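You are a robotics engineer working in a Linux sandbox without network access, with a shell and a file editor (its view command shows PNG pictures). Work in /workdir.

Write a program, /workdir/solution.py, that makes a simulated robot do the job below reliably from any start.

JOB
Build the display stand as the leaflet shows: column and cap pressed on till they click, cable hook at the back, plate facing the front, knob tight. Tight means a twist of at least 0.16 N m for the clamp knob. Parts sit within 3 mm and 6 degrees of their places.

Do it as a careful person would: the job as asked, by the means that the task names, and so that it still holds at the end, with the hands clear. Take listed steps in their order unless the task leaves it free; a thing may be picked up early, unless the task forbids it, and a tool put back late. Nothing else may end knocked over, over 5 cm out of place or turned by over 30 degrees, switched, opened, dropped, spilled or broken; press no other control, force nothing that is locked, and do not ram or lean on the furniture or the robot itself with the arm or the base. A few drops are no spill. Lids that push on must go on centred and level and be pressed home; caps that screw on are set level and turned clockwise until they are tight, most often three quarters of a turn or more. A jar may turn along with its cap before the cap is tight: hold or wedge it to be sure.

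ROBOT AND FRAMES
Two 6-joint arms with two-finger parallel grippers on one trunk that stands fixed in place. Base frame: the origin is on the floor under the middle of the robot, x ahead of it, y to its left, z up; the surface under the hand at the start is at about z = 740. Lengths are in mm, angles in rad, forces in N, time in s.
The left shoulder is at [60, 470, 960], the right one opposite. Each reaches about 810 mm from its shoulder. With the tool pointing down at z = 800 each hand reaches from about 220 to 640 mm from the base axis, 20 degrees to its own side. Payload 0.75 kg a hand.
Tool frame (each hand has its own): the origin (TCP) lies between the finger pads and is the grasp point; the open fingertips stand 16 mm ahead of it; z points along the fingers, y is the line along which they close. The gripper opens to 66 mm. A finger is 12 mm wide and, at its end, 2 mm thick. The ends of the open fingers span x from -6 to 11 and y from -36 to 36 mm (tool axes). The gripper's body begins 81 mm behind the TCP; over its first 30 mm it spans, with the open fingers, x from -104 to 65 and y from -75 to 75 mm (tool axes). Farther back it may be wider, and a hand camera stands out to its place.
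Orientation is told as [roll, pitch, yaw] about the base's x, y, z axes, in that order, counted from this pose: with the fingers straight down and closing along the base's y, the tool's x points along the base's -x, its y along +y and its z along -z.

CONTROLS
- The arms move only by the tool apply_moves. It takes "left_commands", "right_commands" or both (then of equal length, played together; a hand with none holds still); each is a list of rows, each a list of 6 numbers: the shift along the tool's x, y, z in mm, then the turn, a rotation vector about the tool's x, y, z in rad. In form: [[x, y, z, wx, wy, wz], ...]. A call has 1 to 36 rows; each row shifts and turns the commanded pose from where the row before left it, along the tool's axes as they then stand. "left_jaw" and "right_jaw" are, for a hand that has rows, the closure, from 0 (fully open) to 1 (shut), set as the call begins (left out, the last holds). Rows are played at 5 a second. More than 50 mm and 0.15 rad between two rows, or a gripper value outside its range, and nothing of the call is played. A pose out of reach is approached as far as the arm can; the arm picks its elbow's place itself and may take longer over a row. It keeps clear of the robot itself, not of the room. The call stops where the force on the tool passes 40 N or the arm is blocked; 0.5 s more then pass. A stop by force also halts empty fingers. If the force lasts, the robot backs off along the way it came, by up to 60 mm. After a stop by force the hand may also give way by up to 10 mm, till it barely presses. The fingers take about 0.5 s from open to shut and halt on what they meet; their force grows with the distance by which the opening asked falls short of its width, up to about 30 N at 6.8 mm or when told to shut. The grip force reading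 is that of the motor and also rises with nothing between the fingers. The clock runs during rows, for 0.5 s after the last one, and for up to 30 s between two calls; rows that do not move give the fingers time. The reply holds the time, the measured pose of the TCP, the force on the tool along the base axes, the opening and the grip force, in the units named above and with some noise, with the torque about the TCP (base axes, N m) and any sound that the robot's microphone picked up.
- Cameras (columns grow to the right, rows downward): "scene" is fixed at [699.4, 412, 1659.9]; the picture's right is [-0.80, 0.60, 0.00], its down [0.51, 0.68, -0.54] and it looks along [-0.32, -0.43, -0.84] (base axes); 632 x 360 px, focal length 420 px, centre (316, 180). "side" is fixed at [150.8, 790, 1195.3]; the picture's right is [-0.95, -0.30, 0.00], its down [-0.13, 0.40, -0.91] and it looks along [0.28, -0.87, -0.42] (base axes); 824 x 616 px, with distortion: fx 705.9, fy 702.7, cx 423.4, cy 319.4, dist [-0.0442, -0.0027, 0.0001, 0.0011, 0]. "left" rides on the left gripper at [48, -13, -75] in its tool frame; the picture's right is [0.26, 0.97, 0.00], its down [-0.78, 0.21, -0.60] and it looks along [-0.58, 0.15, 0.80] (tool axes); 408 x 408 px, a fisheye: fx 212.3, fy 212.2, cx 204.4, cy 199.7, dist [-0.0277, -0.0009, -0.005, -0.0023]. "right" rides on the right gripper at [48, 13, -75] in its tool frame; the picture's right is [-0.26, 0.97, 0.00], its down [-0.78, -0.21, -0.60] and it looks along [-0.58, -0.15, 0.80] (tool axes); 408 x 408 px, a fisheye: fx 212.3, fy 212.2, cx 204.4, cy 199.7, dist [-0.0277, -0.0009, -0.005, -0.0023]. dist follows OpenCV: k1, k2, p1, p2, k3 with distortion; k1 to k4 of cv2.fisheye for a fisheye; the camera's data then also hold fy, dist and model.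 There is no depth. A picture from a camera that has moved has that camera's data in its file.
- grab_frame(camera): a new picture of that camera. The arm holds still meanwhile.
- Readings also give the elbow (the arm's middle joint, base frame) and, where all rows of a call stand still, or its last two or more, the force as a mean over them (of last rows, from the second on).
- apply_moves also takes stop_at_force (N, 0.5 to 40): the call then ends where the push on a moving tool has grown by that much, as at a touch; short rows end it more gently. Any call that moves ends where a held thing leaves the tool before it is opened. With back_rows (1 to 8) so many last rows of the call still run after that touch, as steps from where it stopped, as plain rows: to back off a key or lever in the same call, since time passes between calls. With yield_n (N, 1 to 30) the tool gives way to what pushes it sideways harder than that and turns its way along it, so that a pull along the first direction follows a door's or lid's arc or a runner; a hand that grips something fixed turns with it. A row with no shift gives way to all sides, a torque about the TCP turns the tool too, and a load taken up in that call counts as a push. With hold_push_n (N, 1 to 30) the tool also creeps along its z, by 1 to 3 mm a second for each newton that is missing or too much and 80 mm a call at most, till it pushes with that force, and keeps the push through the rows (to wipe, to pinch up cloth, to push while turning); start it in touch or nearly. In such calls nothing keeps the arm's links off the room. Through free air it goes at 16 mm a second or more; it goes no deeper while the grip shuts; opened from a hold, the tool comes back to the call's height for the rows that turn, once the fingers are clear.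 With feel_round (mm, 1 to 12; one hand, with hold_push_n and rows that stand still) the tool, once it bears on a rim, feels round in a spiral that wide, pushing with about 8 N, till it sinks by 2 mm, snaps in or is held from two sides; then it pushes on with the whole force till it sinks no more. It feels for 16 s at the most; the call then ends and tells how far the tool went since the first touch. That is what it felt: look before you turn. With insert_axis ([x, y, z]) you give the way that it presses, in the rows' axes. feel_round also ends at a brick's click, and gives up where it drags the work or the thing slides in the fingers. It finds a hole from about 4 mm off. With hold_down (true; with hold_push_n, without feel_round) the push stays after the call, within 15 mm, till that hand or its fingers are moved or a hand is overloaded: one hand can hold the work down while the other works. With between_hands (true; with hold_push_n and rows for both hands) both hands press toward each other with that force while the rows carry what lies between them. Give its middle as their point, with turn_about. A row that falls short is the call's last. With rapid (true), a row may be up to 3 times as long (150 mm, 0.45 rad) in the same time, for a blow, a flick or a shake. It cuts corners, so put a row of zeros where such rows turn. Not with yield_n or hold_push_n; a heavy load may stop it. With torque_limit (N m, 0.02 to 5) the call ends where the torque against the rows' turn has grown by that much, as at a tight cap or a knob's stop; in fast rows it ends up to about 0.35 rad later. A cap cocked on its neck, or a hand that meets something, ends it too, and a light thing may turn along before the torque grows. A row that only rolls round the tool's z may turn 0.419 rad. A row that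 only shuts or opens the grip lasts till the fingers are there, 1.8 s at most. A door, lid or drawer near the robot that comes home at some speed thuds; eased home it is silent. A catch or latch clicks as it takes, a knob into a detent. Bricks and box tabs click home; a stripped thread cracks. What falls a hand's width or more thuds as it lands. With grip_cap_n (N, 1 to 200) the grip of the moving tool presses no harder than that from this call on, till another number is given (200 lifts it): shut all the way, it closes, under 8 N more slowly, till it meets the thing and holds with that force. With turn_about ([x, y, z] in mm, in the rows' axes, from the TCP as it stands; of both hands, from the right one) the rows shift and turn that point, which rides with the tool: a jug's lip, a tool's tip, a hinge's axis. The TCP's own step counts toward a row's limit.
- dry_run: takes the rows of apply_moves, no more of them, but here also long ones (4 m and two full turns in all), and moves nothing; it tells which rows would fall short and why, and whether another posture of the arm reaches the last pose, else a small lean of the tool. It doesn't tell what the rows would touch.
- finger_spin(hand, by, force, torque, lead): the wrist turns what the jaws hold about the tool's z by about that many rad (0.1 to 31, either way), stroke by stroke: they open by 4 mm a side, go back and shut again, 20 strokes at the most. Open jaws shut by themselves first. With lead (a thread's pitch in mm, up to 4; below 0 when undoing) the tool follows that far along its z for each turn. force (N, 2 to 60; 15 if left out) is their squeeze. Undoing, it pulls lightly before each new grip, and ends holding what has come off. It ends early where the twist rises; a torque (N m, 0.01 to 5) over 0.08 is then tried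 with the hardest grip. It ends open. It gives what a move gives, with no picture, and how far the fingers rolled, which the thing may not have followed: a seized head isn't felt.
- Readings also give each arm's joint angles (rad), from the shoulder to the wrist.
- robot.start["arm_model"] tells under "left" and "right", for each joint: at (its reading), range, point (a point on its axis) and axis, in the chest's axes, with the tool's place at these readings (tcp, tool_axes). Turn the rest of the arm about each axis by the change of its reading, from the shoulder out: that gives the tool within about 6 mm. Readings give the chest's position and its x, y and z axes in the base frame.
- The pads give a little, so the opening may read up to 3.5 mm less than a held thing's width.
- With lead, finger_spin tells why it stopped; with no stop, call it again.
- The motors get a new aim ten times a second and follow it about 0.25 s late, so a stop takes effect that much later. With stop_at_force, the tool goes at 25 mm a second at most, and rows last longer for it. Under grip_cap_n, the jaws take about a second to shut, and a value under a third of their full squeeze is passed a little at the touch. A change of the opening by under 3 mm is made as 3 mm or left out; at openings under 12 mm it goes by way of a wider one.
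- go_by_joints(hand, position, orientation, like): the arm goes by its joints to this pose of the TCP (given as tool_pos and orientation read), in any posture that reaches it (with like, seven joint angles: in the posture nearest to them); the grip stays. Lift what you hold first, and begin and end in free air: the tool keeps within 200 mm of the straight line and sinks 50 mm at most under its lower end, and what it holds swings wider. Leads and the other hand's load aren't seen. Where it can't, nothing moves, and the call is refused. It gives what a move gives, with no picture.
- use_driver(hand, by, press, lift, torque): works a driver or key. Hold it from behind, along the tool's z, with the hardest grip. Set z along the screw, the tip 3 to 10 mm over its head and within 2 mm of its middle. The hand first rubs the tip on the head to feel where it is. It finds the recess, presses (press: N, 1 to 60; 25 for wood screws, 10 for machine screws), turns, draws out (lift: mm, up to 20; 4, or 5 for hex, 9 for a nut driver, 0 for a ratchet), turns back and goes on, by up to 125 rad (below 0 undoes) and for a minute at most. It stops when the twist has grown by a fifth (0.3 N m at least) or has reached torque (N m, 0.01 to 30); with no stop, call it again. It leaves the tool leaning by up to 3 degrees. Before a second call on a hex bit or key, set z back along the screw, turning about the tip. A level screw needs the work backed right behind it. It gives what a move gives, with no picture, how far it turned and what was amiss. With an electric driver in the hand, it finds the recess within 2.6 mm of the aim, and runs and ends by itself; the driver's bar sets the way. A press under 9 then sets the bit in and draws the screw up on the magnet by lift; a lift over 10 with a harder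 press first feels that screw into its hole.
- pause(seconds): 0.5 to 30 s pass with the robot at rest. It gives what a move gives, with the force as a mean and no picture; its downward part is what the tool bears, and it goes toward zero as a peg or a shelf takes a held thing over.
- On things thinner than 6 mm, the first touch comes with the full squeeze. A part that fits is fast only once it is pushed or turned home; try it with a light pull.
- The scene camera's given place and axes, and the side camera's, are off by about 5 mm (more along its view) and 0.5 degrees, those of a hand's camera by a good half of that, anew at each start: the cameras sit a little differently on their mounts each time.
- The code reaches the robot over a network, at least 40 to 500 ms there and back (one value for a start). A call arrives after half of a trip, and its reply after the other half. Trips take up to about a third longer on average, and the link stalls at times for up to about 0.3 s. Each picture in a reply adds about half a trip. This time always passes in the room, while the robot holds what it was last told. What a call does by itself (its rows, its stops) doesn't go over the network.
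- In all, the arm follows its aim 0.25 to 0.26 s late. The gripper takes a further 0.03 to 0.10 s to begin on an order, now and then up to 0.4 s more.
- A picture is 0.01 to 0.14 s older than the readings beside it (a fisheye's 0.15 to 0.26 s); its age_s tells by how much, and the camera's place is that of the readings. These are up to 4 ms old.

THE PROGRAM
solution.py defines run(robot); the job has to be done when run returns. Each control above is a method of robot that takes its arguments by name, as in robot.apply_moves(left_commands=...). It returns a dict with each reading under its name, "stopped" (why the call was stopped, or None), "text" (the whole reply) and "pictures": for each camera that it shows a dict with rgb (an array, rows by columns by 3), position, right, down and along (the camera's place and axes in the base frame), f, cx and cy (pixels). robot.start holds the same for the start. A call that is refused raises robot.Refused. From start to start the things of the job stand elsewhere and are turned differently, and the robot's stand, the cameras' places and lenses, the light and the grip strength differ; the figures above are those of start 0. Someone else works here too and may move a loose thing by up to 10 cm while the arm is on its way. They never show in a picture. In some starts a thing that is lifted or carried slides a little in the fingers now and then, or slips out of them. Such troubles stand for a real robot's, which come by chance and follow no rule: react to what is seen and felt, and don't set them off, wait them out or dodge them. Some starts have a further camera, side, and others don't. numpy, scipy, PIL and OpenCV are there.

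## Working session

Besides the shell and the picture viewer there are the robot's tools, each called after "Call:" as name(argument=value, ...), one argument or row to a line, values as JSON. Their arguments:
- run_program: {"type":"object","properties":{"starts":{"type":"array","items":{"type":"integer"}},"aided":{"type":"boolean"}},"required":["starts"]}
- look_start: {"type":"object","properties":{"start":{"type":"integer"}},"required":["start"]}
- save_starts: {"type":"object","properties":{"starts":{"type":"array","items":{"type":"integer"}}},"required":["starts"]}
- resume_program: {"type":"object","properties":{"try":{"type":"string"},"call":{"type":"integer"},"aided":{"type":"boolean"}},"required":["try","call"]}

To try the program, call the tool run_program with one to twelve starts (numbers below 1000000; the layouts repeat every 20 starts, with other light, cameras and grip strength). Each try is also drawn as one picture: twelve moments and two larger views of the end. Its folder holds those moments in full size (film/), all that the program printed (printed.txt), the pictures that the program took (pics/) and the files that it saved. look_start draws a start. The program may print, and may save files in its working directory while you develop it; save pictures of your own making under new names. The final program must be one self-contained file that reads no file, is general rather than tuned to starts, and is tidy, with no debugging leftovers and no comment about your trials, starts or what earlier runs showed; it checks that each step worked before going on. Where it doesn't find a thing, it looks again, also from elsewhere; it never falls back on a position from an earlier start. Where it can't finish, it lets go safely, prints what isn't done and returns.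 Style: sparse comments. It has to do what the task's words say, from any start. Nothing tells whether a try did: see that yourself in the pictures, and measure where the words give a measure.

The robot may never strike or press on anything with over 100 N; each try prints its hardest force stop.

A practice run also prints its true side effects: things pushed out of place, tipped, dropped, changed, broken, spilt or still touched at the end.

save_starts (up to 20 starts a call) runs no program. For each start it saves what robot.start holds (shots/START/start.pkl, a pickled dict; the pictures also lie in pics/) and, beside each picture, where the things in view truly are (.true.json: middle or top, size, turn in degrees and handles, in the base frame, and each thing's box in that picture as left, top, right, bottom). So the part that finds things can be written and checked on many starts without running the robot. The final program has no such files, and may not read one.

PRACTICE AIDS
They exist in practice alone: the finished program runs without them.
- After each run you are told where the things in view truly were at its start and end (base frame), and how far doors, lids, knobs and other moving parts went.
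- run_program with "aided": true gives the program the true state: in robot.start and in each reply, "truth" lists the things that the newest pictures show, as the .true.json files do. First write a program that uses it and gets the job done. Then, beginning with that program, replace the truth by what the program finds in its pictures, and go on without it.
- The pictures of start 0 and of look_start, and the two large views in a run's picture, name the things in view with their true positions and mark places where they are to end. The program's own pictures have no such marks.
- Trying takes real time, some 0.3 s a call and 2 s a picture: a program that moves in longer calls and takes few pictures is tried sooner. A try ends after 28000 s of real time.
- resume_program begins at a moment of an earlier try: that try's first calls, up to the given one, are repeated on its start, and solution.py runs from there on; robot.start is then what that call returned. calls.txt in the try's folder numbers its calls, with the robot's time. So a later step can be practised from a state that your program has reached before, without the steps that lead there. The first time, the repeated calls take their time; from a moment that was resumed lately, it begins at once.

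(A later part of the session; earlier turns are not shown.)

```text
truly, at the end (base frame, mm): display stand foot middle [348.0, -93.0, 776.0], turned 88.0 degrees; column boot middle [357.0, 121.0, 758.0], turned 85.0 degrees; cable clip middle [518.0, -96.0, 755.0], turned -154.0 degrees; height spacer middle [361.0, 305.0, 757.0], turned -126.0 degrees; height spacer middle [395.0, 218.0, 765.0], turned 3.0 degrees; stand arm middle [322.0, -320.0, 787.0], turned 31.0 degrees; swivel washer middle [485.0, -375.0, 758.0], turned -90.0 degrees; mounting plate middle [462.0, -280.0, 799.0], turned -90.0 degrees; stand column middle [490.0, 180.0, 848.0], turned -90.0 degrees; clamp knob middle [405.0, -375.0, 756.0], turned -90.0 degrees; column cap middle [295.0, 80.0, 757.0], turned -90.0 degrees; cream parts board middle [395.0, -90.0, 774.0], turned -90.0 degrees; orange cloth middle [604.0, 377.0, 766.0], its own corners [[490.0, 419.0, 741.0], [630.0, 393.0, 741.0], [746.0, 299.0, 741.0], [548.0, 418.0, 800.0]], 19% lying open
or True
[15]         learn r short [ -4. -19.  18.   1. -13.  -4.] side [ 1.  1. -1. -1.  1. -1.] bias [  1. -11.  12.   0.  -4.  -1.] lag [5. 9. 6. 3. 2. 3.]
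[16]     anchor True
[17]         learn r short [-1. -4. -3. -2. -1.  1.] side [-1. -1.  1.  1.  1.  1.] bias [ -1. -14.  10.  -2.  -5.  -1.] lag [ 5. 10.  5.  3.  2.  3.]
[18]     anchor True
[19]         learn r short [  3.  -4.  11.  -8. -14.   7.] side [-1.  1. -1. -1. -1.  1.] bias [  2. -17.  19.  -7. -14.   3.] lag [5. 9. 5. 3. 2. 3.]
[20]     anchor True
[21]         learn r short [  3.  -3. -14.  -5.  16.   0.] side [-1. -1.  1.  1.  1.  1.] bias [  5. -19.   7. -10.  -3.   3.] lag [ 5. 10.  4.  3.  2.  3.]
[22]     anchor True
[23]         learn r short [-4. 12. -5.  7.  9. -2.] side [ 1. -1.  1. -1. -1. -1.] bias [ 1. -9.  3. -6.  2.  2.] lag [5. 9. 4. 3. 2. 3.]
[24]     anchor True
[25]         learn r short [ 7. 11. -2. -0.  1.  9.] side [-1. -1.  1.  1. -1.  1.] bias [ 7.  1.  1. -6.  3.  7.] lag [4. 9. 4. 3. 2. 3.]
[26]     anchor True
[26]   find ['foot'] 12 views; missing []
[26]   find ['arm', 'plate', 'knob', 'clip', 'boot', 'cap'] 12 views; missing []
[26]   find ['washer', 'spacer', 'spacer', 'column'] 12 views; missing []
[26]     board (386.6,-89.9,748.0 y-179.8 t0.0) true[395.0, -90.0, 774.0] y-180 t0 mine[387. -90. 774.]
[26]     foot (284.4,-91.3,748.0 y-1.7 t0.0) true[348.0, -93.0, 776.0] y-2 t0 mine[339. -93. 776.]
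[26]     cap (285.7,80.1,748.0 y-180.0 t0.0) true[295.0, 80.0, 757.0] y-180 t0 mine[286.  80. 757.]
[26]     knob (397.4,-375.4,748.0 y-162.9 t0.0) true[405.0, -375.0, 756.0] y-180 t0 mine[ 397. -375.  756.]
[26]     boot (347.7,121.5,748.0 y174.9 t0.0) true[357.0, 121.0, 758.0] y-5 t0 mine[348. 121. 758.]
[26]     clip (503.5,-83.5,747.8 y116.2 t0.0) true[518.0, -96.0, 755.0] y-244 t0 mine[510. -96. 755.]
[26]     arm (299.1,-295.5,748.0 y-58.8 t0.0) true[322.0, -320.0, 787.0] y-59 t0 mine[ 314. -321.  788.]
[26]     plate (472.8,-280.0,786.1 y-179.8 t3.2) true[462.0, -280.0, 799.0] y-180 t3 mine[ 454. -280.  798.]
[26]     spacer (351.2,305.7,739.9 y-125.8 t0.0) true[361.0, 305.0, 757.0] y-216 t0 mine[351. 306. 757.]
[26]     spacer (385.7,218.9,747.7 y-177.0 t0.6) true[395.0, 218.0, 765.0] y-87 t0 mine[386. 219. 765.]
[26]     column (481.0,180.7,748.1 y180.0 t0.1) true[490.0, 180.0, 848.0] y-180 t0 mine[481. 181. 848.]
[26]     washer (477.3,-375.1,755.3 y-164.4 t3.1) true[485.0, -375.0, 758.0] y-180 t0 mine[ 477. -375.  758.]
[26] == column real 319 sim 60

start 35: the program ran to its end; ended at 1746 s after 475 calls; force stops 0; side effects: none; picture: runs/028_start35/film.png
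truly, at the start (base frame, mm): display stand foot middle [445.0, -40.0, 776.0], turned -90.0 degrees; column boot middle [557.0, 134.0, 758.0], turned 38.0 degrees; cable clip middle [455.0, 202.0, 755.0], turned 110.0 degrees; height spacer middle [319.0, 328.0, 757.0], turned -60.0 degrees; height spacer middle [413.0, 302.0, 762.0], turned 28.0 degrees; stand arm middle [343.0, -321.0, 787.0], turned 173.0 degrees; swivel washer middle [535.0, -325.0, 758.0], turned -90.0 degrees; mounting plate middle [512.0, -230.0, 799.0], turned -90.0 degrees; stand column middle [540.0, 230.0, 848.0], turned -90.0 degrees; clamp knob middle [438.0, -303.0, 756.0], turned -18.0 degrees; column cap middle [345.0, 130.0, 757.0], turned -90.0 degrees; cream parts board middle [445.0, -40.0, 774.0], turned -90.0 degrees
truly, at the end (base frame, mm): display stand foot middle [372.0, -18.0, 776.0], turned -70.0 degrees; column boot middle [424.0, 1.0, 772.0], turned 110.0 degrees; cable clip middle [436.0, 6.0, 789.0], turned -70.0 degrees; height spacer middle [423.0, 1.0, 813.0], turned -160.0 degrees; height spacer middle [424.0, 1.0, 848.0], turned -159.0 degrees; stand arm middle [395.0, -9.0, 905.0], turned -70.0 degrees; swivel washer middle [357.0, -23.0, 902.0], turned -81.0 degrees; mounting plate middle [340.0, -29.0, 916.0], turned -72.0 degrees; stand column middle [424.0, 1.0, 862.0], turned -160.0 degrees; clamp knob middle [356.0, -24.0, 939.0], turned 23.0 degrees; column cap middle [424.0, 1.0, 963.0], turned -70.0 degrees; cream parts board middle [445.0, -40.0, 774.0], turned -90.0 degrees
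b real 6711 sim 1659
[455]         learn l short [-0. -1. -2. -0.  3. -1.] side [-1.  1. -1. -1. -1.  1.] bias [  5. -17. -18.  12.   7.  -9.] lag [ 4. 15.  6.  3.  2.  4.]
[456]     refit foot 0.88 moved [-0.0 0.4 -0.0 -0.0 -0.0 -0.0]
[456]     seen on post knob 1.00 (70.3,0.1,65.5 y0.0 t0.5) true[356.0, -25.0, 939.0] y44 t2 mine[360. -23. 939.]
[457]         learn l short [-12.  20.  -5.  -7.  11. -13.] side [-1. -1.  1.  1.  1.  1.] bias [ -6.  -0. -22.   8.  14. -16.] lag [ 4. 14.  6.  3.  2.  4.]
[458]         learn r short [ -2. -17.  -6.  -3.  -3.  -1.] side [ 1.   1.  -1.   0.2 -1.  -1. ] bias [  0. -18. -11.   1.  -5.   2.] lag [ 6. 14.  6.  3.  2.  4.]
[459]     refit foot 0.88 moved [-0.1 0.2 0.1 0.0 0.1 -0.1]
[460]         learn r short [-1.  2. -4.  1.  2. -2.] side [-0.4  1.  -1.  -0.9  1.  -0.4] bias [  0. -16. -15.   1.  -4.   2.] lag [ 6. 14.  6.  3.  2.  4.]
[461]     refit foot 0.91 moved [0.0 -0.0 -0.1 -0.0 -0.0 0.0]
[462]         learn r short [-2. -1.  1. -0.  1. -2.] side [-0.7  1.  -1.   0.9  1.  -0.7] bias [  0. -17. -14.   1.  -3.   2.] lag [ 6. 14.  6.  3.  2.  4.]
[462]     settle 1.5 in 0 calls [-0.6 -1.3 0.5 0.1 0.0 -0.0]
[463]     grip 0 -> 29.7
[464]    >> stopped in row 16 (right hand): the torque grew by the amount asked; the commanded pose is now the measured one
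[464]     roll 4.50 to -0.52 twist -0.14 w 29.5 stopped in row 16 (right hand): the torque grew by the amount asked; the commanded pose is now the measured one
[466]     roll 0.05 to -0.49 twist 0.35 w 29.3 None
[466]     twist_home True -0.49 twist 0.35
[468]     grip 43 -> 43.1
[468]     withdraw right
[469] == knob real 6930 sim 1715
[471]         learn r short [-0. -2.  2. -3.  6. -1.] side [ 1. -1.  1. -1. -1.  1.] bias [  0. -19. -12.  -2.   1.   1.] lag [ 6. 14.  6.  3.  2.  4.]
[472]     refit foot 0.83 moved [0.2 -0.0 -0.1 0.0 -0.0 -0.0]
[472]     seen on post knob 1.00 (70.0,-0.1,65.4 y0.0 t0.5) true[356.0, -24.0, 939.0] y-67 t2 mine[359. -22. 939.]
[473]         learn r short [ 0.  3.  3. -2. -2.  1.] side [ 1. -1.  1.  1. -1. -1.] bias [  0. -17. -10.  -3.  -0.   2.] lag [ 6. 14.  6.  3.  2.  4.]
[474]     refit foot 0.83 moved [-0.5 0.4 -0.0 0.0 -0.0 -0.4]
[474]     seen on post plate 1.00 (70.2,0.2,40.3 y-1.5 t1.8) true[340.0, -29.0, 916.0] y-162 t3 mine[343. -27. 917.]
The knob is on.
[475]         learn r short [-2. 13.  2.  1.  3.  2.] side [-1. -1.  1.  1.  1. -1.] bias [-2. -6. -8. -3.  2.  3.] lag [ 6. 14.  6.  3.  2.  4.]
[475] end real 7002

start 21: the program ran to its end; ended at 1502 s after 453 calls; force stops 0; side effects: none; picture: runs/028_start21/film.png
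truly, at the start (base frame, mm): display stand foot middle [402.0, -36.0, 776.0], turned 159.0 degrees; column boot middle [573.0, 154.0, 758.0], turned 176.0 degrees; cable clip middle [419.0, 148.0, 755.0], turned -154.0 degrees; height spacer middle [398.0, 343.0, 757.0], turned -59.0 degrees; height spacer middle [283.0, 275.0, 763.0], turned -68.0 degrees; stand arm middle [337.0, -371.0, 786.0], turned 28.0 degrees; swivel washer middle [535.0, -325.0, 758.0], turned -90.0 degrees; mounting plate middle [512.0, -230.0, 799.0], turned -90.0 degrees; stand column middle [540.0, 230.0, 848.0], turned -90.0 degrees; clamp knob middle [444.0, -345.0, 756.0], turned -176.0 degrees; column cap middle [345.0, 130.0, 757.0], turned -90.0 degrees; cream parts board middle [445.0, -40.0, 774.0], turned -90.0 degrees; display stand leaflet middle [715.0, -40.0, 873.0], turned -90.0 degrees; orange cloth middle [654.0, 427.0, 766.0], its own corners [[540.0, 469.0, 741.0], [680.0, 443.0, 741.0], [796.0, 349.0, 741.0], [598.0, 468.0, 800.0]], 19% lying open
truly, at the end (base frame, mm): display stand foot middle [385.0, -52.0, 776.0], turned 152.0 degrees; column boot middle [358.0, -100.0, 772.0], turned 151.0 degrees; cable clip middle [352.0, -113.0, 789.0], turned 152.0 degrees; height spacer middle [358.0, -101.0, 813.0], turned 151.0 degrees; height spacer middle [358.0, -101.0, 848.0], turned 61.0 degrees; stand arm middle [374.0, -75.0, 905.0], turned 151.0 degrees; swivel washer middle [393.0, -39.0, 902.0], turned 78.0 degrees; mounting plate middle [401.0, -23.0, 916.0], turned 152.0 degrees; stand column middle [359.0, -101.0, 862.0], turned -119.0 degrees; clamp knob middle [394.0, -38.0, 939.0], turned -161.0 degrees; column cap middle [359.0, -101.0, 963.0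], turned -118.0 degrees; cream parts board middle [445.0, -40.0, 774.0], turned -90.0 degrees; orange cloth middle [654.0, 427.0, 766.0], its own corners [[540.0, 469.0, 741.0], [680.0, 443.0, 741.0], [796.0, 349.0, 741.0], [598.0, 468.0, 800.0]], 19% lying open
3 sim 1404
[433]         learn l short [-1.  8. -2.  4. -8. -5.] side [-0.7  1.  -1.   1.   1.  -1. ] bias [-0.  6. -5.  1. -1. -6.] lag [ 6. 13.  6.  3.  2.  4.]
[434]     refit foot 0.89 moved [0.1 0.3 -0.1 0.0 -0.0 -0.0]
[434]     seen on post knob 1.00 (70.2,0.1,66.7 y0.0 t0.2) true[394.0, -38.0, 939.0] y-138 t2 mine[390. -38. 939.]
[435]         learn l short [ 10.  10.  -7. -19.  15.  18.] side [-1.  -1.   1.  -0.3  1.   1. ] bias [  9.  14. -11.   1.  10.   5.] lag [ 6. 12.  5.  3.  2.  4.]
[436]         learn r short [ -1. -14.  -2.  -1.   0.  -4.] side [ 1.   1.  -1.   0.5 -1.  -1. ] bias [ -2. -17. -10.  -0.  -3.  -3.] lag [ 4. 12.  8.  4.  2.  4.]
[437]     refit foot 0.90 moved [-0.2 -0.4 -0.0 -0.0 -0.0 0.2]
[438]         learn r short [-0. -2.  6.  2. -5.  4.] side [-0.5  1.  -1.  -1.   1.  -1. ] bias [ -2. -18.  -5.   2.  -6.  -1.] lag [ 4. 12.  8.  4.  2.  4.]
[439]     refit foot 0.91 moved [-0.0 0.1 0.0 -0.0 0.0 -0.0]
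[440]         learn r short [-0. -3. -1. -3.  4. -1.] side [-0.6  1.  -1.   0.6  1.   1. ] bias [ -2. -20.  -6.   2.  -4.  -1.] lag [ 4. 12.  8.  4.  2.  4.]
[440]     settle 1.3 in 0 calls [-0.1 -1.0 1.8 0.1 -0.1 0.0]
[441]     grip 0 -> 29.2
[442]    >> stopped in row 16 (right hand): the torque grew by the amount asked; the commanded pose is now the measured one
[442]     roll 4.50 to -0.53 twist -0.14 w 28.6 stopped in row 16 (right hand): the torque grew by the amount asked; the commanded pose is now the measured one
[444]     roll 0.05 to -0.51 twist 0.39 w 28.6 None
[444]     twist_home True -0.51 twist 0.39
[446]     grip 43 -> 42.7
[446]     withdraw right
[447] == knob real 5753 sim 1459
[449]         learn r short [ 1. -1. -4. -1.  5.  3.] side [-1. -1.  1.  1. -1. -1.] bias [ -1. -21. -10.   1.  -0.   1.] lag [ 4. 12.  8.  4.  2.  4.]
[450]     refit foot 0.88 moved [-0.0 0.2 0.2 0.0 0.1 0.1]
[450]     seen on post knob 1.00 (70.0,-0.0,66.9 y-0.0 t0.2) true[394.0, -38.0, 939.0] y-251 t2 mine[390. -39. 940.]
[451]         learn r short [ 2.  0.  3. -4. -6.  5.] side [ 1.  1. -1. -1.  1.  1.] bias [  1. -21.  -7.  -1.  -4.   4.] lag [ 4. 12.  8.  4.  2.  4.]
[452]     refit foot 0.86 moved [-0.0 0.2 -0.1 0.1 -0.0 -0.3]
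[452]     seen on post plate 1.00 (70.1,0.2,39.3 y0.5 t1.3) true[401.0, -23.0, 916.0] y62 t3 mine[398. -23. 916.]
The knob is on.
[453]         learn r short [-1. 16. -5. -1.  8. -5.] side [-1. -1.  1.  1.  1. -1.] bias [ -0.  -8. -11.  -2.   1.   1.] lag [ 4. 11.  8.  4.  2.  4.]
[453] end real 5878

start 26: the program did not end by itself; ended at 56 s after 26 calls; force stops 0; side effects: none; picture: runs/028_start26/film.png
truly, at the start (base frame, mm): display stand foot middle [396.0, -38.0, 776.0], turned -19.0 degrees; column boot middle [535.0, 130.0, 758.0], turned -90.0 degrees; cable clip middle [451.0, 174.0, 755.0], turned -164.0 degrees; height spacer middle [360.0, 217.0, 765.0], turned -84.0 degrees; height spacer middle [337.0, 291.0, 763.0], turned -18.0 degrees; stand arm middle [330.0, -333.0, 787.0], turned -152.0 degrees; swivel washer middle [535.0, -325.0, 758.0], turned -90.0 degrees; mounting plate middle [512.0, -230.0, 799.0], turned -90.0 degrees; stand column middle [540.0, 230.0, 848.0], turned -90.0 degrees; clamp knob middle [460.0, -316.0, 756.0], turned -23.0 degrees; column cap middle [355.0, 128.0, 757.0], turned -63.0 degrees; cream parts board middle [445.0, -40.0, 774.0], turned -90.0 degrees
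truly, at the end (base frame, mm): display stand foot middle [396.0, -38.0, 776.0], turned -19.0 degrees; column boot middle [535.0, 130.0, 758.0], turned -90.0 degrees; cable clip middle [451.0, 174.0, 755.0], turned -164.0 degrees; height spacer middle [360.0, 217.0, 765.0], turned -84.0 degrees; height spacer middle [337.0, 291.0, 763.0], turned -18.0 degrees; stand arm middle [330.0, -333.0, 787.0], turned -152.0 degrees; swivel washer middle [535.0, -325.0, 758.0], turned -90.0 degrees; mounting plate middle [512.0, -230.0, 799.0], turned -90.0 degrees; stand column middle [540.0, 230.0, 848.0], turned -90.0 degrees; clamp knob middle [460.0, -316.0, 756.0], turned -23.0 degrees; column cap middle [355.0, 128.0, 757.0], turned -63.0 degrees; cream parts board middle [445.0, -40.0, 774.0], turned -90.0 degrees
]         learn r short [  2. -18.  18.  -1. -10.  -5.] side [ 1.  1. -1. -1.  1. -1.] bias [ 4. -9. 14. -1. -5.  2.] lag [5. 9. 6. 3. 2. 3.]
[16]     anchor True
[17]         learn r short [ -4.  -0. -14.  -6.   3.   1.] side [-1. -1.  1.  1.  1.  1.] bias [  0. -10.   2.  -4.  -3.   2.] lag [5. 9. 5. 3. 2. 3.]
[18]     anchor True
[19]         learn r short [ 7.  2.  2. -8. -2.  2.] side [-1.  1. -1. -1. -1.  1.] bias [ 6. -8.  4. -9. -5.  4.] lag [ 5. 10.  5.  3.  2.  3.]
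[20]     anchor True
[21]         learn r short [ 2. -7. -0. -9.  1.  2.] side [-1.  -0.7  1.   1.   1.   1. ] bias [  8.  -8.   3. -14.  -4.   5.] lag [ 5. 10.  5.  3.  2.  3.]
[22]     anchor True
[23]         learn r short [-1.  1.  2.  6.  8.  1.] side [ 1. -1.  1. -1. -1. -1.] bias [  8.  -7.   5. -11.   2.   6.] lag [5. 9. 5. 3. 2. 3.]
[24]     anchor True
[25]         learn r short [-4.  8. -3. -1.  0.  3.] side [-1. -1.  1.  1. -1.  1.] bias [  4.  -0.   2. -11.   2.   7.] lag [5. 9. 5. 3. 2. 3.]
[26]     anchor True
[26]   find ['foot'] 12 views; missing []
[26]   find ['arm', 'plate', 'knob', 'clip', 'boot', 'cap'] 12 views; missing []
[26]   find ['washer', 'spacer', 'spacer', 'column'] 12 views; missing []
[26]     board (445.7,-40.6,748.1 y-179.6 t0.0) true[445.0, -40.0, 774.0] y-180 t0 mine[446. -41. 774.]
[26]     foot (414.0,13.3,748.1 y-108.7 t0.0) true[396.0, -38.0, 776.0] y-109 t0 mine[396. -39. 776.]
[26]     cap (354.2,127.2,748.0 y-152.7 t0.0) true[355.0, 128.0, 757.0] y-153 t0 mine[354. 127. 757.]
[26]     knob (462.6,-317.0,748.0 y-166.6 t0.0) true[460.0, -316.0, 756.0] y-113 t0 mine[ 463. -317.  756.]
[26]     boot (534.3,130.2,747.9 y-179.6 t0.0) true[535.0, 130.0, 758.0] y-180 t0 mine[534. 130. 758.]
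[26]     clip (445.8,187.0,747.9 y106.1 t0.1) true[451.0, 174.0, 755.0] y-254 t0 mine[450. 174. 755.]
[26]     arm (346.7,-360.8,748.0 y118.7 t0.7) true[330.0, -333.0, 787.0] y-242 t0 mine[ 333. -335.  788.]
[26]     plate (532.7,-230.3,786.1 y-179.5 t3.1) true[512.0, -230.0, 799.0] y-180 t3 mine[ 514. -230.  798.]
[26]     spacer (334.8,287.0,744.6 y-109.0 t11.1) true[337.0, 291.0, 763.0] y-108 t13 mine[335. 290. 762.]
[26]     spacer (358.6,216.3,747.8 y-173.4 t0.0) true[360.0, 217.0, 765.0] y-174 t0 mine[359. 216. 765.]
[26]     washer (537.8,-325.7,754.5 y178.1 t3.7) true[535.0, -325.0, 758.0] y-180 t0 mine[ 538. -326.  757.]
[26]     column (538.7,230.7,748.1 y179.8 t0.1) true[540.0, 230.0, 848.0] y-180 t0 mine[539. 231. 848.]
[26] == column real 480 sim 55
```

```bash
cd /workdir; free -m; nproc; ls runs | tail -20; tail -n 15 runs/028_start33/printed.txt; ls runs/028_start33; wc -l src/*.py; dmesg 2>/dev/null | tail
```

```text
               total        used        free      shared  buff/cache   available
Mem:            3984         357        3049          13         806        3627
Swap:              0           0           0
2
025_start14
025_start16
025_start19
025_start2
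025_start3
025_start5
025_start7
027_start0
028_start21
028_start22
028_start26
028_start28
028_start29
028_start30
028_start33
028_start34
028_start35
028_start37
028_start38
028_start39
[26]   find ['arm', 'plate', 'knob', 'clip', 'boot', 'cap'] 12 views; missing []
[26]   find ['washer', 'spacer', 'spacer', 'column'] 12 views; missing []
[26]     board (536.2,-42.0,748.4 y-178.2 t0.0) 
[26]     foot (443.6,-54.7,748.1 y-3.6 t0.2) true[492.0, -61.0, 776.0] y-4 t0 mine[499. -58. 776.]
[26]     cap (415.0,125.8,748.0 y-170.2 t0.0) true[408.0, 123.0, 757.0] y-260 t0 mine[415. 126. 757.]
[26]     boot (647.0,88.7,747.4 y-128.2 t1.0) true[640.0, 86.0, 758.0] y53 t0 mine[647.  89. 757.]
[26]     knob (554.7,-327.1,747.9 y-165.9 t0.0) true[547.0, -329.0, 756.0] y-178 t0 mine[ 555. -327.  756.]
[26]     arm (430.1,-309.0,748.1 y52.2 t0.1) true[441.0, -288.0, 787.0] y52 t0 mine[ 448. -286.  788.]
[26]     clip (525.6,157.2,747.7 y178.7 t0.2) true[533.0, 154.0, 755.0] y-181 t0 mine[540. 157. 755.]
[26]     plate (628.1,-229.7,785.1 y-178.3 t3.0) true[602.0, -232.0, 799.0] y-178 t3 mine[ 609. -230.  797.]
[26]     spacer (525.2,281.7,746.0 y-160.6 t13.9) true[519.0, 283.0, 764.0] y20 t15 mine[525. 286. 763.]
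[26]     column (623.1,231.3,748.0 y-178.3 t0.1) true[616.0, 228.0, 848.0] y-178 t0 mine[623. 231. 848.]
[26]     spacer (451.8,245.1,747.9 y-124.4 t0.0) true[446.0, 242.0, 765.0] y-125 t0 mine[452. 245. 765.]
[26]     washer (636.5,-325.0,752.1 y-175.0 t7.4) true[627.0, -327.0, 758.0] y-178 t0 mine[ 636. -325.  755.]
[26] == column real 680 sim 54
calls.txt
ck_0026_column.pkl
film
film.png
pics
printed.txt
solution.py
   209 src/arm.py
   221 src/belief.py
   382 src/find.py
   152 src/geo.py
    24 src/head.py
   348 src/job.py
    91 src/kin.py
   114 src/parts.py
   360 src/plan.py
   143 src/room.py
   179 src/shape.py
   105 src/view.py
   204 src/work.py
  2532 total
```

```bash
cd /workdir; grep -v " learn " runs/028_start38/printed.txt | cut -c1-220 | tail -n 120
```

```text
Trouble: the column is not on its post.
[183] == column real 2305 sim 627
[183]   seek column
[186]     anchor True
[188]     anchor True
[190]     anchor True
[192]     anchor True
[194]     anchor True
[196]     anchor True
[198]     anchor True
[200]     anchor True
[202]     anchor True
[204]     anchor True
[206]     anchor True
[208]     anchor True
[208]   find ['column'] 12 views; missing ['column']
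[208]   find ['column'] 12 views; missing ['column']
[210]     anchor True
[212]     anchor True
[214]     anchor True
[216]     anchor True
[218]     anchor True
[220]     anchor True
[223]     anchor True
[225]     anchor True
[227]     anchor True
[227]   find ['column'] 21 views; missing ['column']
[227]   find ['column'] 21 views; missing ['column']
[227] == column real 2806 sim 787
[227]   seek column
[227] == column real 2806 sim 787
[229]     refit foot 0.85 moved [0.3 -0.0 0.0 0.0 0.0 0.0]
[229]     seen on post column 0.00 (0.0,0.0,14.0 y0.0 t0.0) true[382.0, -295.0, 18.0] y41 t90 mine[430. -19. 862.]
[231]     refit foot 0.85 moved [0.1 0.0 -0.0 -0.0 0.0 -0.0]
[231]     seen on post column 0.00 (0.0,0.0,14.0 y0.0 t0.0) true[382.0, -295.0, 18.0] y41 t90 mine[430. -19. 862.]
[233]     refit foot 0.92 moved [-0.1 0.1 0.0 0.0 -0.0 -0.1]
[233]     seen on post column 0.00 (0.0,0.0,14.0 y0.0 t0.0) true[382.0, -295.0, 18.0] y41 t90 mine[430. -19. 862.]
Trouble: the column is not on its post.
[233] == column real 2930 sim 841
[233]   seek column
[236]     anchor True
[238]     anchor True
[240]     anchor True
[242]     anchor True
[244]     anchor True
[246]     anchor True
[248]     anchor True
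[250]     anchor True
[252]     anchor True
[254]     anchor True
[256]     anchor True
[258]     anchor True
[258]   find ['column'] 12 views; missing ['column']
[258]   find ['column'] 12 views; missing ['column']
[260]     anchor True
[262]     anchor True
[264]     anchor True
[266]     anchor True
[268]     anchor True
[270]     anchor True
[273]     anchor True
[275]     anchor True
[277]     anchor True
[279]     anchor True
[281]     anchor True
[283]     anchor True
[283]   find ['column'] 24 views; missing ['column']
[283]   find ['column'] 24 views; missing ['column']
[283] == column real 3319 sim 1012
[283]   seek column
[283] == column real 3319 sim 1012
[285]     refit foot 0.91 moved [-0.0 -0.1 0.0 0.0 -0.0 0.0]
[285]     seen on post column 0.00 (0.0,0.0,14.0 y0.0 t0.0) true[382.0, -295.0, 18.0] y41 t90 mine[430. -19. 862.]
[287]     refit foot 0.74 moved [-0.3 -0.0 -0.1 -0.0 -0.0 0.0]
[287]     seen on post column 0.00 (0.0,0.0,14.0 y0.0 t0.0) true[382.0, -295.0, 18.0] y41 t90 mine[430. -19. 862.]
[289]     refit foot 0.85 moved [0.1 -0.4 0.1 0.0 0.0 0.1]
[289]     seen on post column 0.00 (0.0,0.0,14.0 y0.0 t0.0) true[382.0, -295.0, 18.0] y41 t90 mine[430. -18. 862.]
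Trouble: the column is not on its post.
[289] == column real 3415 sim 1061
[289]   seek column
[292]     anchor True
[294]     anchor True
[296]     anchor True
[298]     anchor True
[300]     anchor True
[302]     anchor True
[304]     anchor True
[306]     anchor True
[308]     anchor True
[310]     anchor True
[312]     anchor True
[314]     anchor True
[314]   find ['column'] 12 views; missing ['column']
[314]   find ['column'] 12 views; missing ['column']
[316]     anchor True
[318]     anchor True
[320]     anchor True
[322]     anchor True
[325]     anchor True
[327]     anchor True
[329]     anchor True
[331]     anchor True
[333]     anchor True
[335]     anchor True
[335]   find ['column'] 22 views; missing ['column']
[335]   find ['column'] 22 views; missing ['column']
[335] == column real 3858 sim 1238
[335]   seek column
[335] == column real 3858 sim 1238
[337]     refit foot 0.81 moved [0.1 0.3 -0.0 -0.0 -0.0 -0.1]
[337]     seen on post column 0.00 (0.0,0.0,14.0 y0.0 t0.0) true[382.0, -295.0, 18.0] y41 t90 mine[430. -19. 862.]
[339]     refit foot 0.84 moved [0.0 -0.4 0.0 0.0 0.0 0.1]
[339]     seen on post column 0.00 (0.0,0.0,14.0 y0.0 t0.0) true[382.0, -295.0, 18.0] y41 t90 mine[430. -18. 862.]
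[341]     refit foot 0.92 moved [0.0 0.5 -0.0 -0.0 0.0 -0.2]
[341]     seen on post column 0.00 (0.0,0.0,14.0 y0.0 t0.0) true[382.0, -295.0, 18.0] y41 t90 mine[430. -19. 862.]
Trouble: the column is not on its post.
[341] == column real 3973 sim 1291
[341]   seek column
Giving up: the column was not found. Not done: column, boot, clip, spacer, spacer, arm, washer, plate, cap, knob.
[342] end real 3988
```

```bash
cd /workdir; grep -v " learn " runs/028_start38/printed.txt | grep -v "anchor True" | cut -c1-250 | head -n 90; cat runs/028_start33/calls.txt | tail -5; for s in 29 26; do tail -n 2 runs/028_start$s/printed.txt; done
```

```text
[26]   find ['foot'] 12 views; missing []
[26]   find ['arm', 'plate', 'knob', 'clip', 'boot', 'cap'] 12 views; missing []
[26]   find ['washer', 'spacer', 'spacer', 'column'] 12 views; missing []
[26]     board (444.9,-38.4,748.1 y-179.6 t0.0) true[445.0, -40.0, 774.0] y-180 t0 mine[445. -38. 774.]
[26]     foot (499.7,-38.1,747.9 y-179.6 t0.1) true[445.0, -40.0, 776.0] y-180 t0 mine[445. -39. 776.]
[26]     cap (343.5,131.1,747.9 y-179.3 t0.0) true[345.0, 130.0, 757.0] y-180 t0 mine[343. 131. 757.]
[26]     boot (304.8,197.0,747.7 y-164.0 t0.4) true[307.0, 196.0, 758.0] y-254 t0 mine[305. 197. 758.]
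[26]     knob (456.1,-324.1,747.0 y-164.5 t4.7) true[455.0, -325.0, 756.0] y-180 t0 mine[ 457. -324.  755.]
[26]     clip (416.5,144.6,747.8 y-90.4 t0.0) true[418.0, 157.0, 755.0] y-91 t0 mine[417. 159. 755.]
[26]     arm (340.4,-288.5,748.2 y153.1 t0.4) true[313.0, -276.0, 787.0] y-207 t0 mine[ 314. -275.  788.]
[26]     plate (532.0,-228.0,786.0 y-179.5 t3.1) true[512.0, -230.0, 799.0] y-180 t3 mine[ 513. -228.  798.]
[26]     spacer (424.0,347.7,740.0 y-149.5 t0.1) true[427.0, 345.0, 757.0] y30 t0 mine[424. 348. 757.]
[26]     spacer (289.1,286.4,744.2 y176.3 t8.5) true[290.0, 287.0, 762.0] y-94 t9 mine[287. 288. 762.]
[26]     column (463.5,199.4,765.1 y-78.4 t89.7) true[557.0, 237.0, 766.0] y-85 t90 mine[555. 240. 766.]
[26]     washer (537.2,-323.6,753.8 y-175.6 t1.1) true[535.0, -325.0, 758.0] y-180 t0 mine[ 537. -324.  756.]
[26] == column real 680 sim 55
[26]   drag (499.7,-38.1,747.9 y-179.6 t0.1) (440.9,-26.5,747.9 y-173.3 t0.0)
[26]   reach right foot at (499.7,-38.1,747.9 y-179.6 t0.1) tilt 15 q [ 0.74  1.06  0.75  0.13  1.17 -0.92] true[445.0, -40.0, 776.0] y-180 t0 mine[445. -39. 776.]
[28]     refit foot 0.78 moved [-0.1 0.0 0.0 0.1 0.0 -0.1]
[30]     refit foot 0.75 moved [0.0 -0.1 -0.0 0.0 0.0 0.0]
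[31]     settle 1.1 in 1 calls [0.4 0.4 -1.2 -0.0 0.7 0.1]
[34]     settle 1.1 in 2 calls [0.6 0.2 2.1 0.1 0.4 0.3]
[35]     grip 0 -> 28.9
[36]     exert 4 d [12.7 -5.7 -1.8] F [18.3, 8.9, -0.6]
[37]     exert 7 d [12.5 -5.9 -1.8] F [19.4, 5.5, 0.5]
[38]     exert 10 d [ 0.8  2.3 -1.8] F [14.8, 1.8, -0.1]
[39]     exert 9 d [ 7.  -3.  -1.8] F [20.7, 8.5, 0.6]
[40]     exert 10 d [ 8.1 -4.2 -2. ] F [15.9, 1.2, -0.3]
[41]     exert 12 d [-5.6  4.8 -1.6] F [15.6, -0.4, -0.3]
[42]     exert 10 d [ 3.  -1.  -1.5] F [18.2, 9.8, 0.3]
[43]     exert 10 d [ 5.2 -1.7 -2.1] F [19.5, 5.4, -0.6]
[44]     exert 11 d [-4.6  3.3 -1.7] F [9.1, -3.7, 0.6]
[47]     grip 43 -> 42.8
[47]     withdraw right
[49]     refit foot 0.78 moved [-0.3 -0.7 0.0 0.0 -0.0 -0.0]
[49]   dragged (430.4,-18.7,748.0 y-172.0 t0.0) true[376.0, -28.0, 776.0] y-172 t0 mine[376. -26. 776.]
[49] == column real 916 sim 103
[49] == column real 925 sim 103
[49]   reach left column at (463.4,199.5,765.4 y-81.9 t89.6) tilt 7 q [ 0.45  1.    0.92 -0.01  1.31  0.82] true[557.0, 237.0, 766.0] y85 t90 mine[555. 240. 766.]
[52]     refit column 0.49 moved [0.5 0.8 -0.1 0.3 -0.1 -0.5]
[54]     refit column 0.69 moved [1.6 -1.3 0.7 -0.4 -0.5 -0.5]
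[56]     settle 2.2 in 2 calls [0.1 1.1 3.6 -0.3 -0.0 -0.3]
[57]     settle 1.2 in 0 calls [0.3 0.3 -2.3 0.0 0.1 0.1]
[58]     grip 0 -> 35.4
[60]     refit column 0.66 moved [-0.8 -0.0 0.3 -0.0 0.4 -0.1]
[60]   picked width 35.4 off [0.8 0.0 2.3 0.1 -0.2 0.0]
[60] == column real 1036 sim 153
[60]   put (324.8,-19.2,762.0 y45.0 t0.0)
[63]     refit column 0.44 moved [34.0 -1.0 2.4 -1.1 -16.6 0.2]
[67]     settle 26.4 in 3 calls [-25.0 -1.2 26.1 2.7 -2.1 2.1]
[70]    >> heard: thud, thud
[70]     grip 50 -> 49.6
[70]     withdraw left
[71] == column real 1197 sim 198
[71]   reach right column at (307.9,-42.3,796.1 y42.6 t3.9) tilt 20 q [ 1.15  0.32  1.46 -0.28  1.07  0.46] true[341.0, -3.0, 864.0] y-45 t8 mine[308. -36. 896.]
[75]     refit column 0.00 moved [0.0 0.0 0.0 0.0 0.0 0.0]
Trouble: the column is not where it was.
[75]   find_again column
[77]     refit column 0.00 moved [0.0 0.0 0.0 0.0 0.0 0.0]
[102]   find ['column'] 12 views; missing ['column']
[102]   find ['column'] 12 views; missing ['column']
[125]   find ['column'] 23 views; missing ['column']
[125]   find ['column'] 23 views; missing ['column']
[125] == column real 1638 sim 378
[125]   seek column
[150]   find ['column'] 12 views; missing ['column']
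[150]   find ['column'] 12 views; missing ['column']
[175]   find ['column'] 24 views; missing ['column']
[175]   find ['column'] 24 views; missing ['column']
[175] == column real 2136 sim 566
[175]   seek column
[175] == column real 2136 sim 566
[178]     refit foot 0.94 moved [-0.2 -0.0 -0.0 -0.0 0.0 -0.0]
[178]     seen on post column 0.00 (0.0,0.0,14.0 y0.0 t0.0) true[382.0, -295.0, 18.0] y41 t90 mine[430. -19. 862.]
[181]     refit foot 0.90 moved [0.2 -0.2 0.0 -0.0 0.0 -0.0]
[181]     seen on post column 0.00 (0.0,0.0,14.0 y0.0 t0.0) true[382.0, -295.0, 18.0] y41 t90 mine[430. -18. 862.]
[183]     refit foot 0.89 moved [-0.1 0.0 -0.0 0.0 0.0 -0.0]
[183]     seen on post column 0.00 (0.0,0.0,14.0 y0.0 t0.0) true[382.0, -295.0, 18.0] y41 t90 mine[430. -19. 862.]
Trouble: the column is not on its post.
[183] == column real 2305 sim 627
[183]   seek column
[208]   find ['column'] 12 views; missing ['column']
[208]   find ['column'] 12 views; missing ['column']
[227]   find ['column'] 21 views; missing ['column']
[227]   find ['column'] 21 views; missing ['column']
[227] == column real 2806 sim 787
[227]   seek column
[227] == column real 2806 sim 787
[229]     refit foot 0.85 moved [0.3 -0.0 0.0 0.0 0.0 0.0]
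[229]     seen on post column 0.00 (0.0,0.0,14.0 y0.0 t0.0) true[382.0, -295.0, 18.0] y41 t90 mine[430. -19. 862.]
22 46.3 s grab_frame
23 50.6 s apply_moves
24 50.6 s grab_frame
25 53.9 s apply_moves
26 54.0 s grab_frame
[26]     washer (477.3,-375.1,755.3 y-164.4 t3.1) true[485.0, -375.0, 758.0] y-180 t0 mine[ 477. -375.  758.]
[26] == column real 319 sim 60
[26]     column (538.7,230.7,748.1 y179.8 t0.1) true[540.0, 230.0, 848.0] y-180 t0 mine[539. 231. 848.]
[26] == column real 480 sim 55
```

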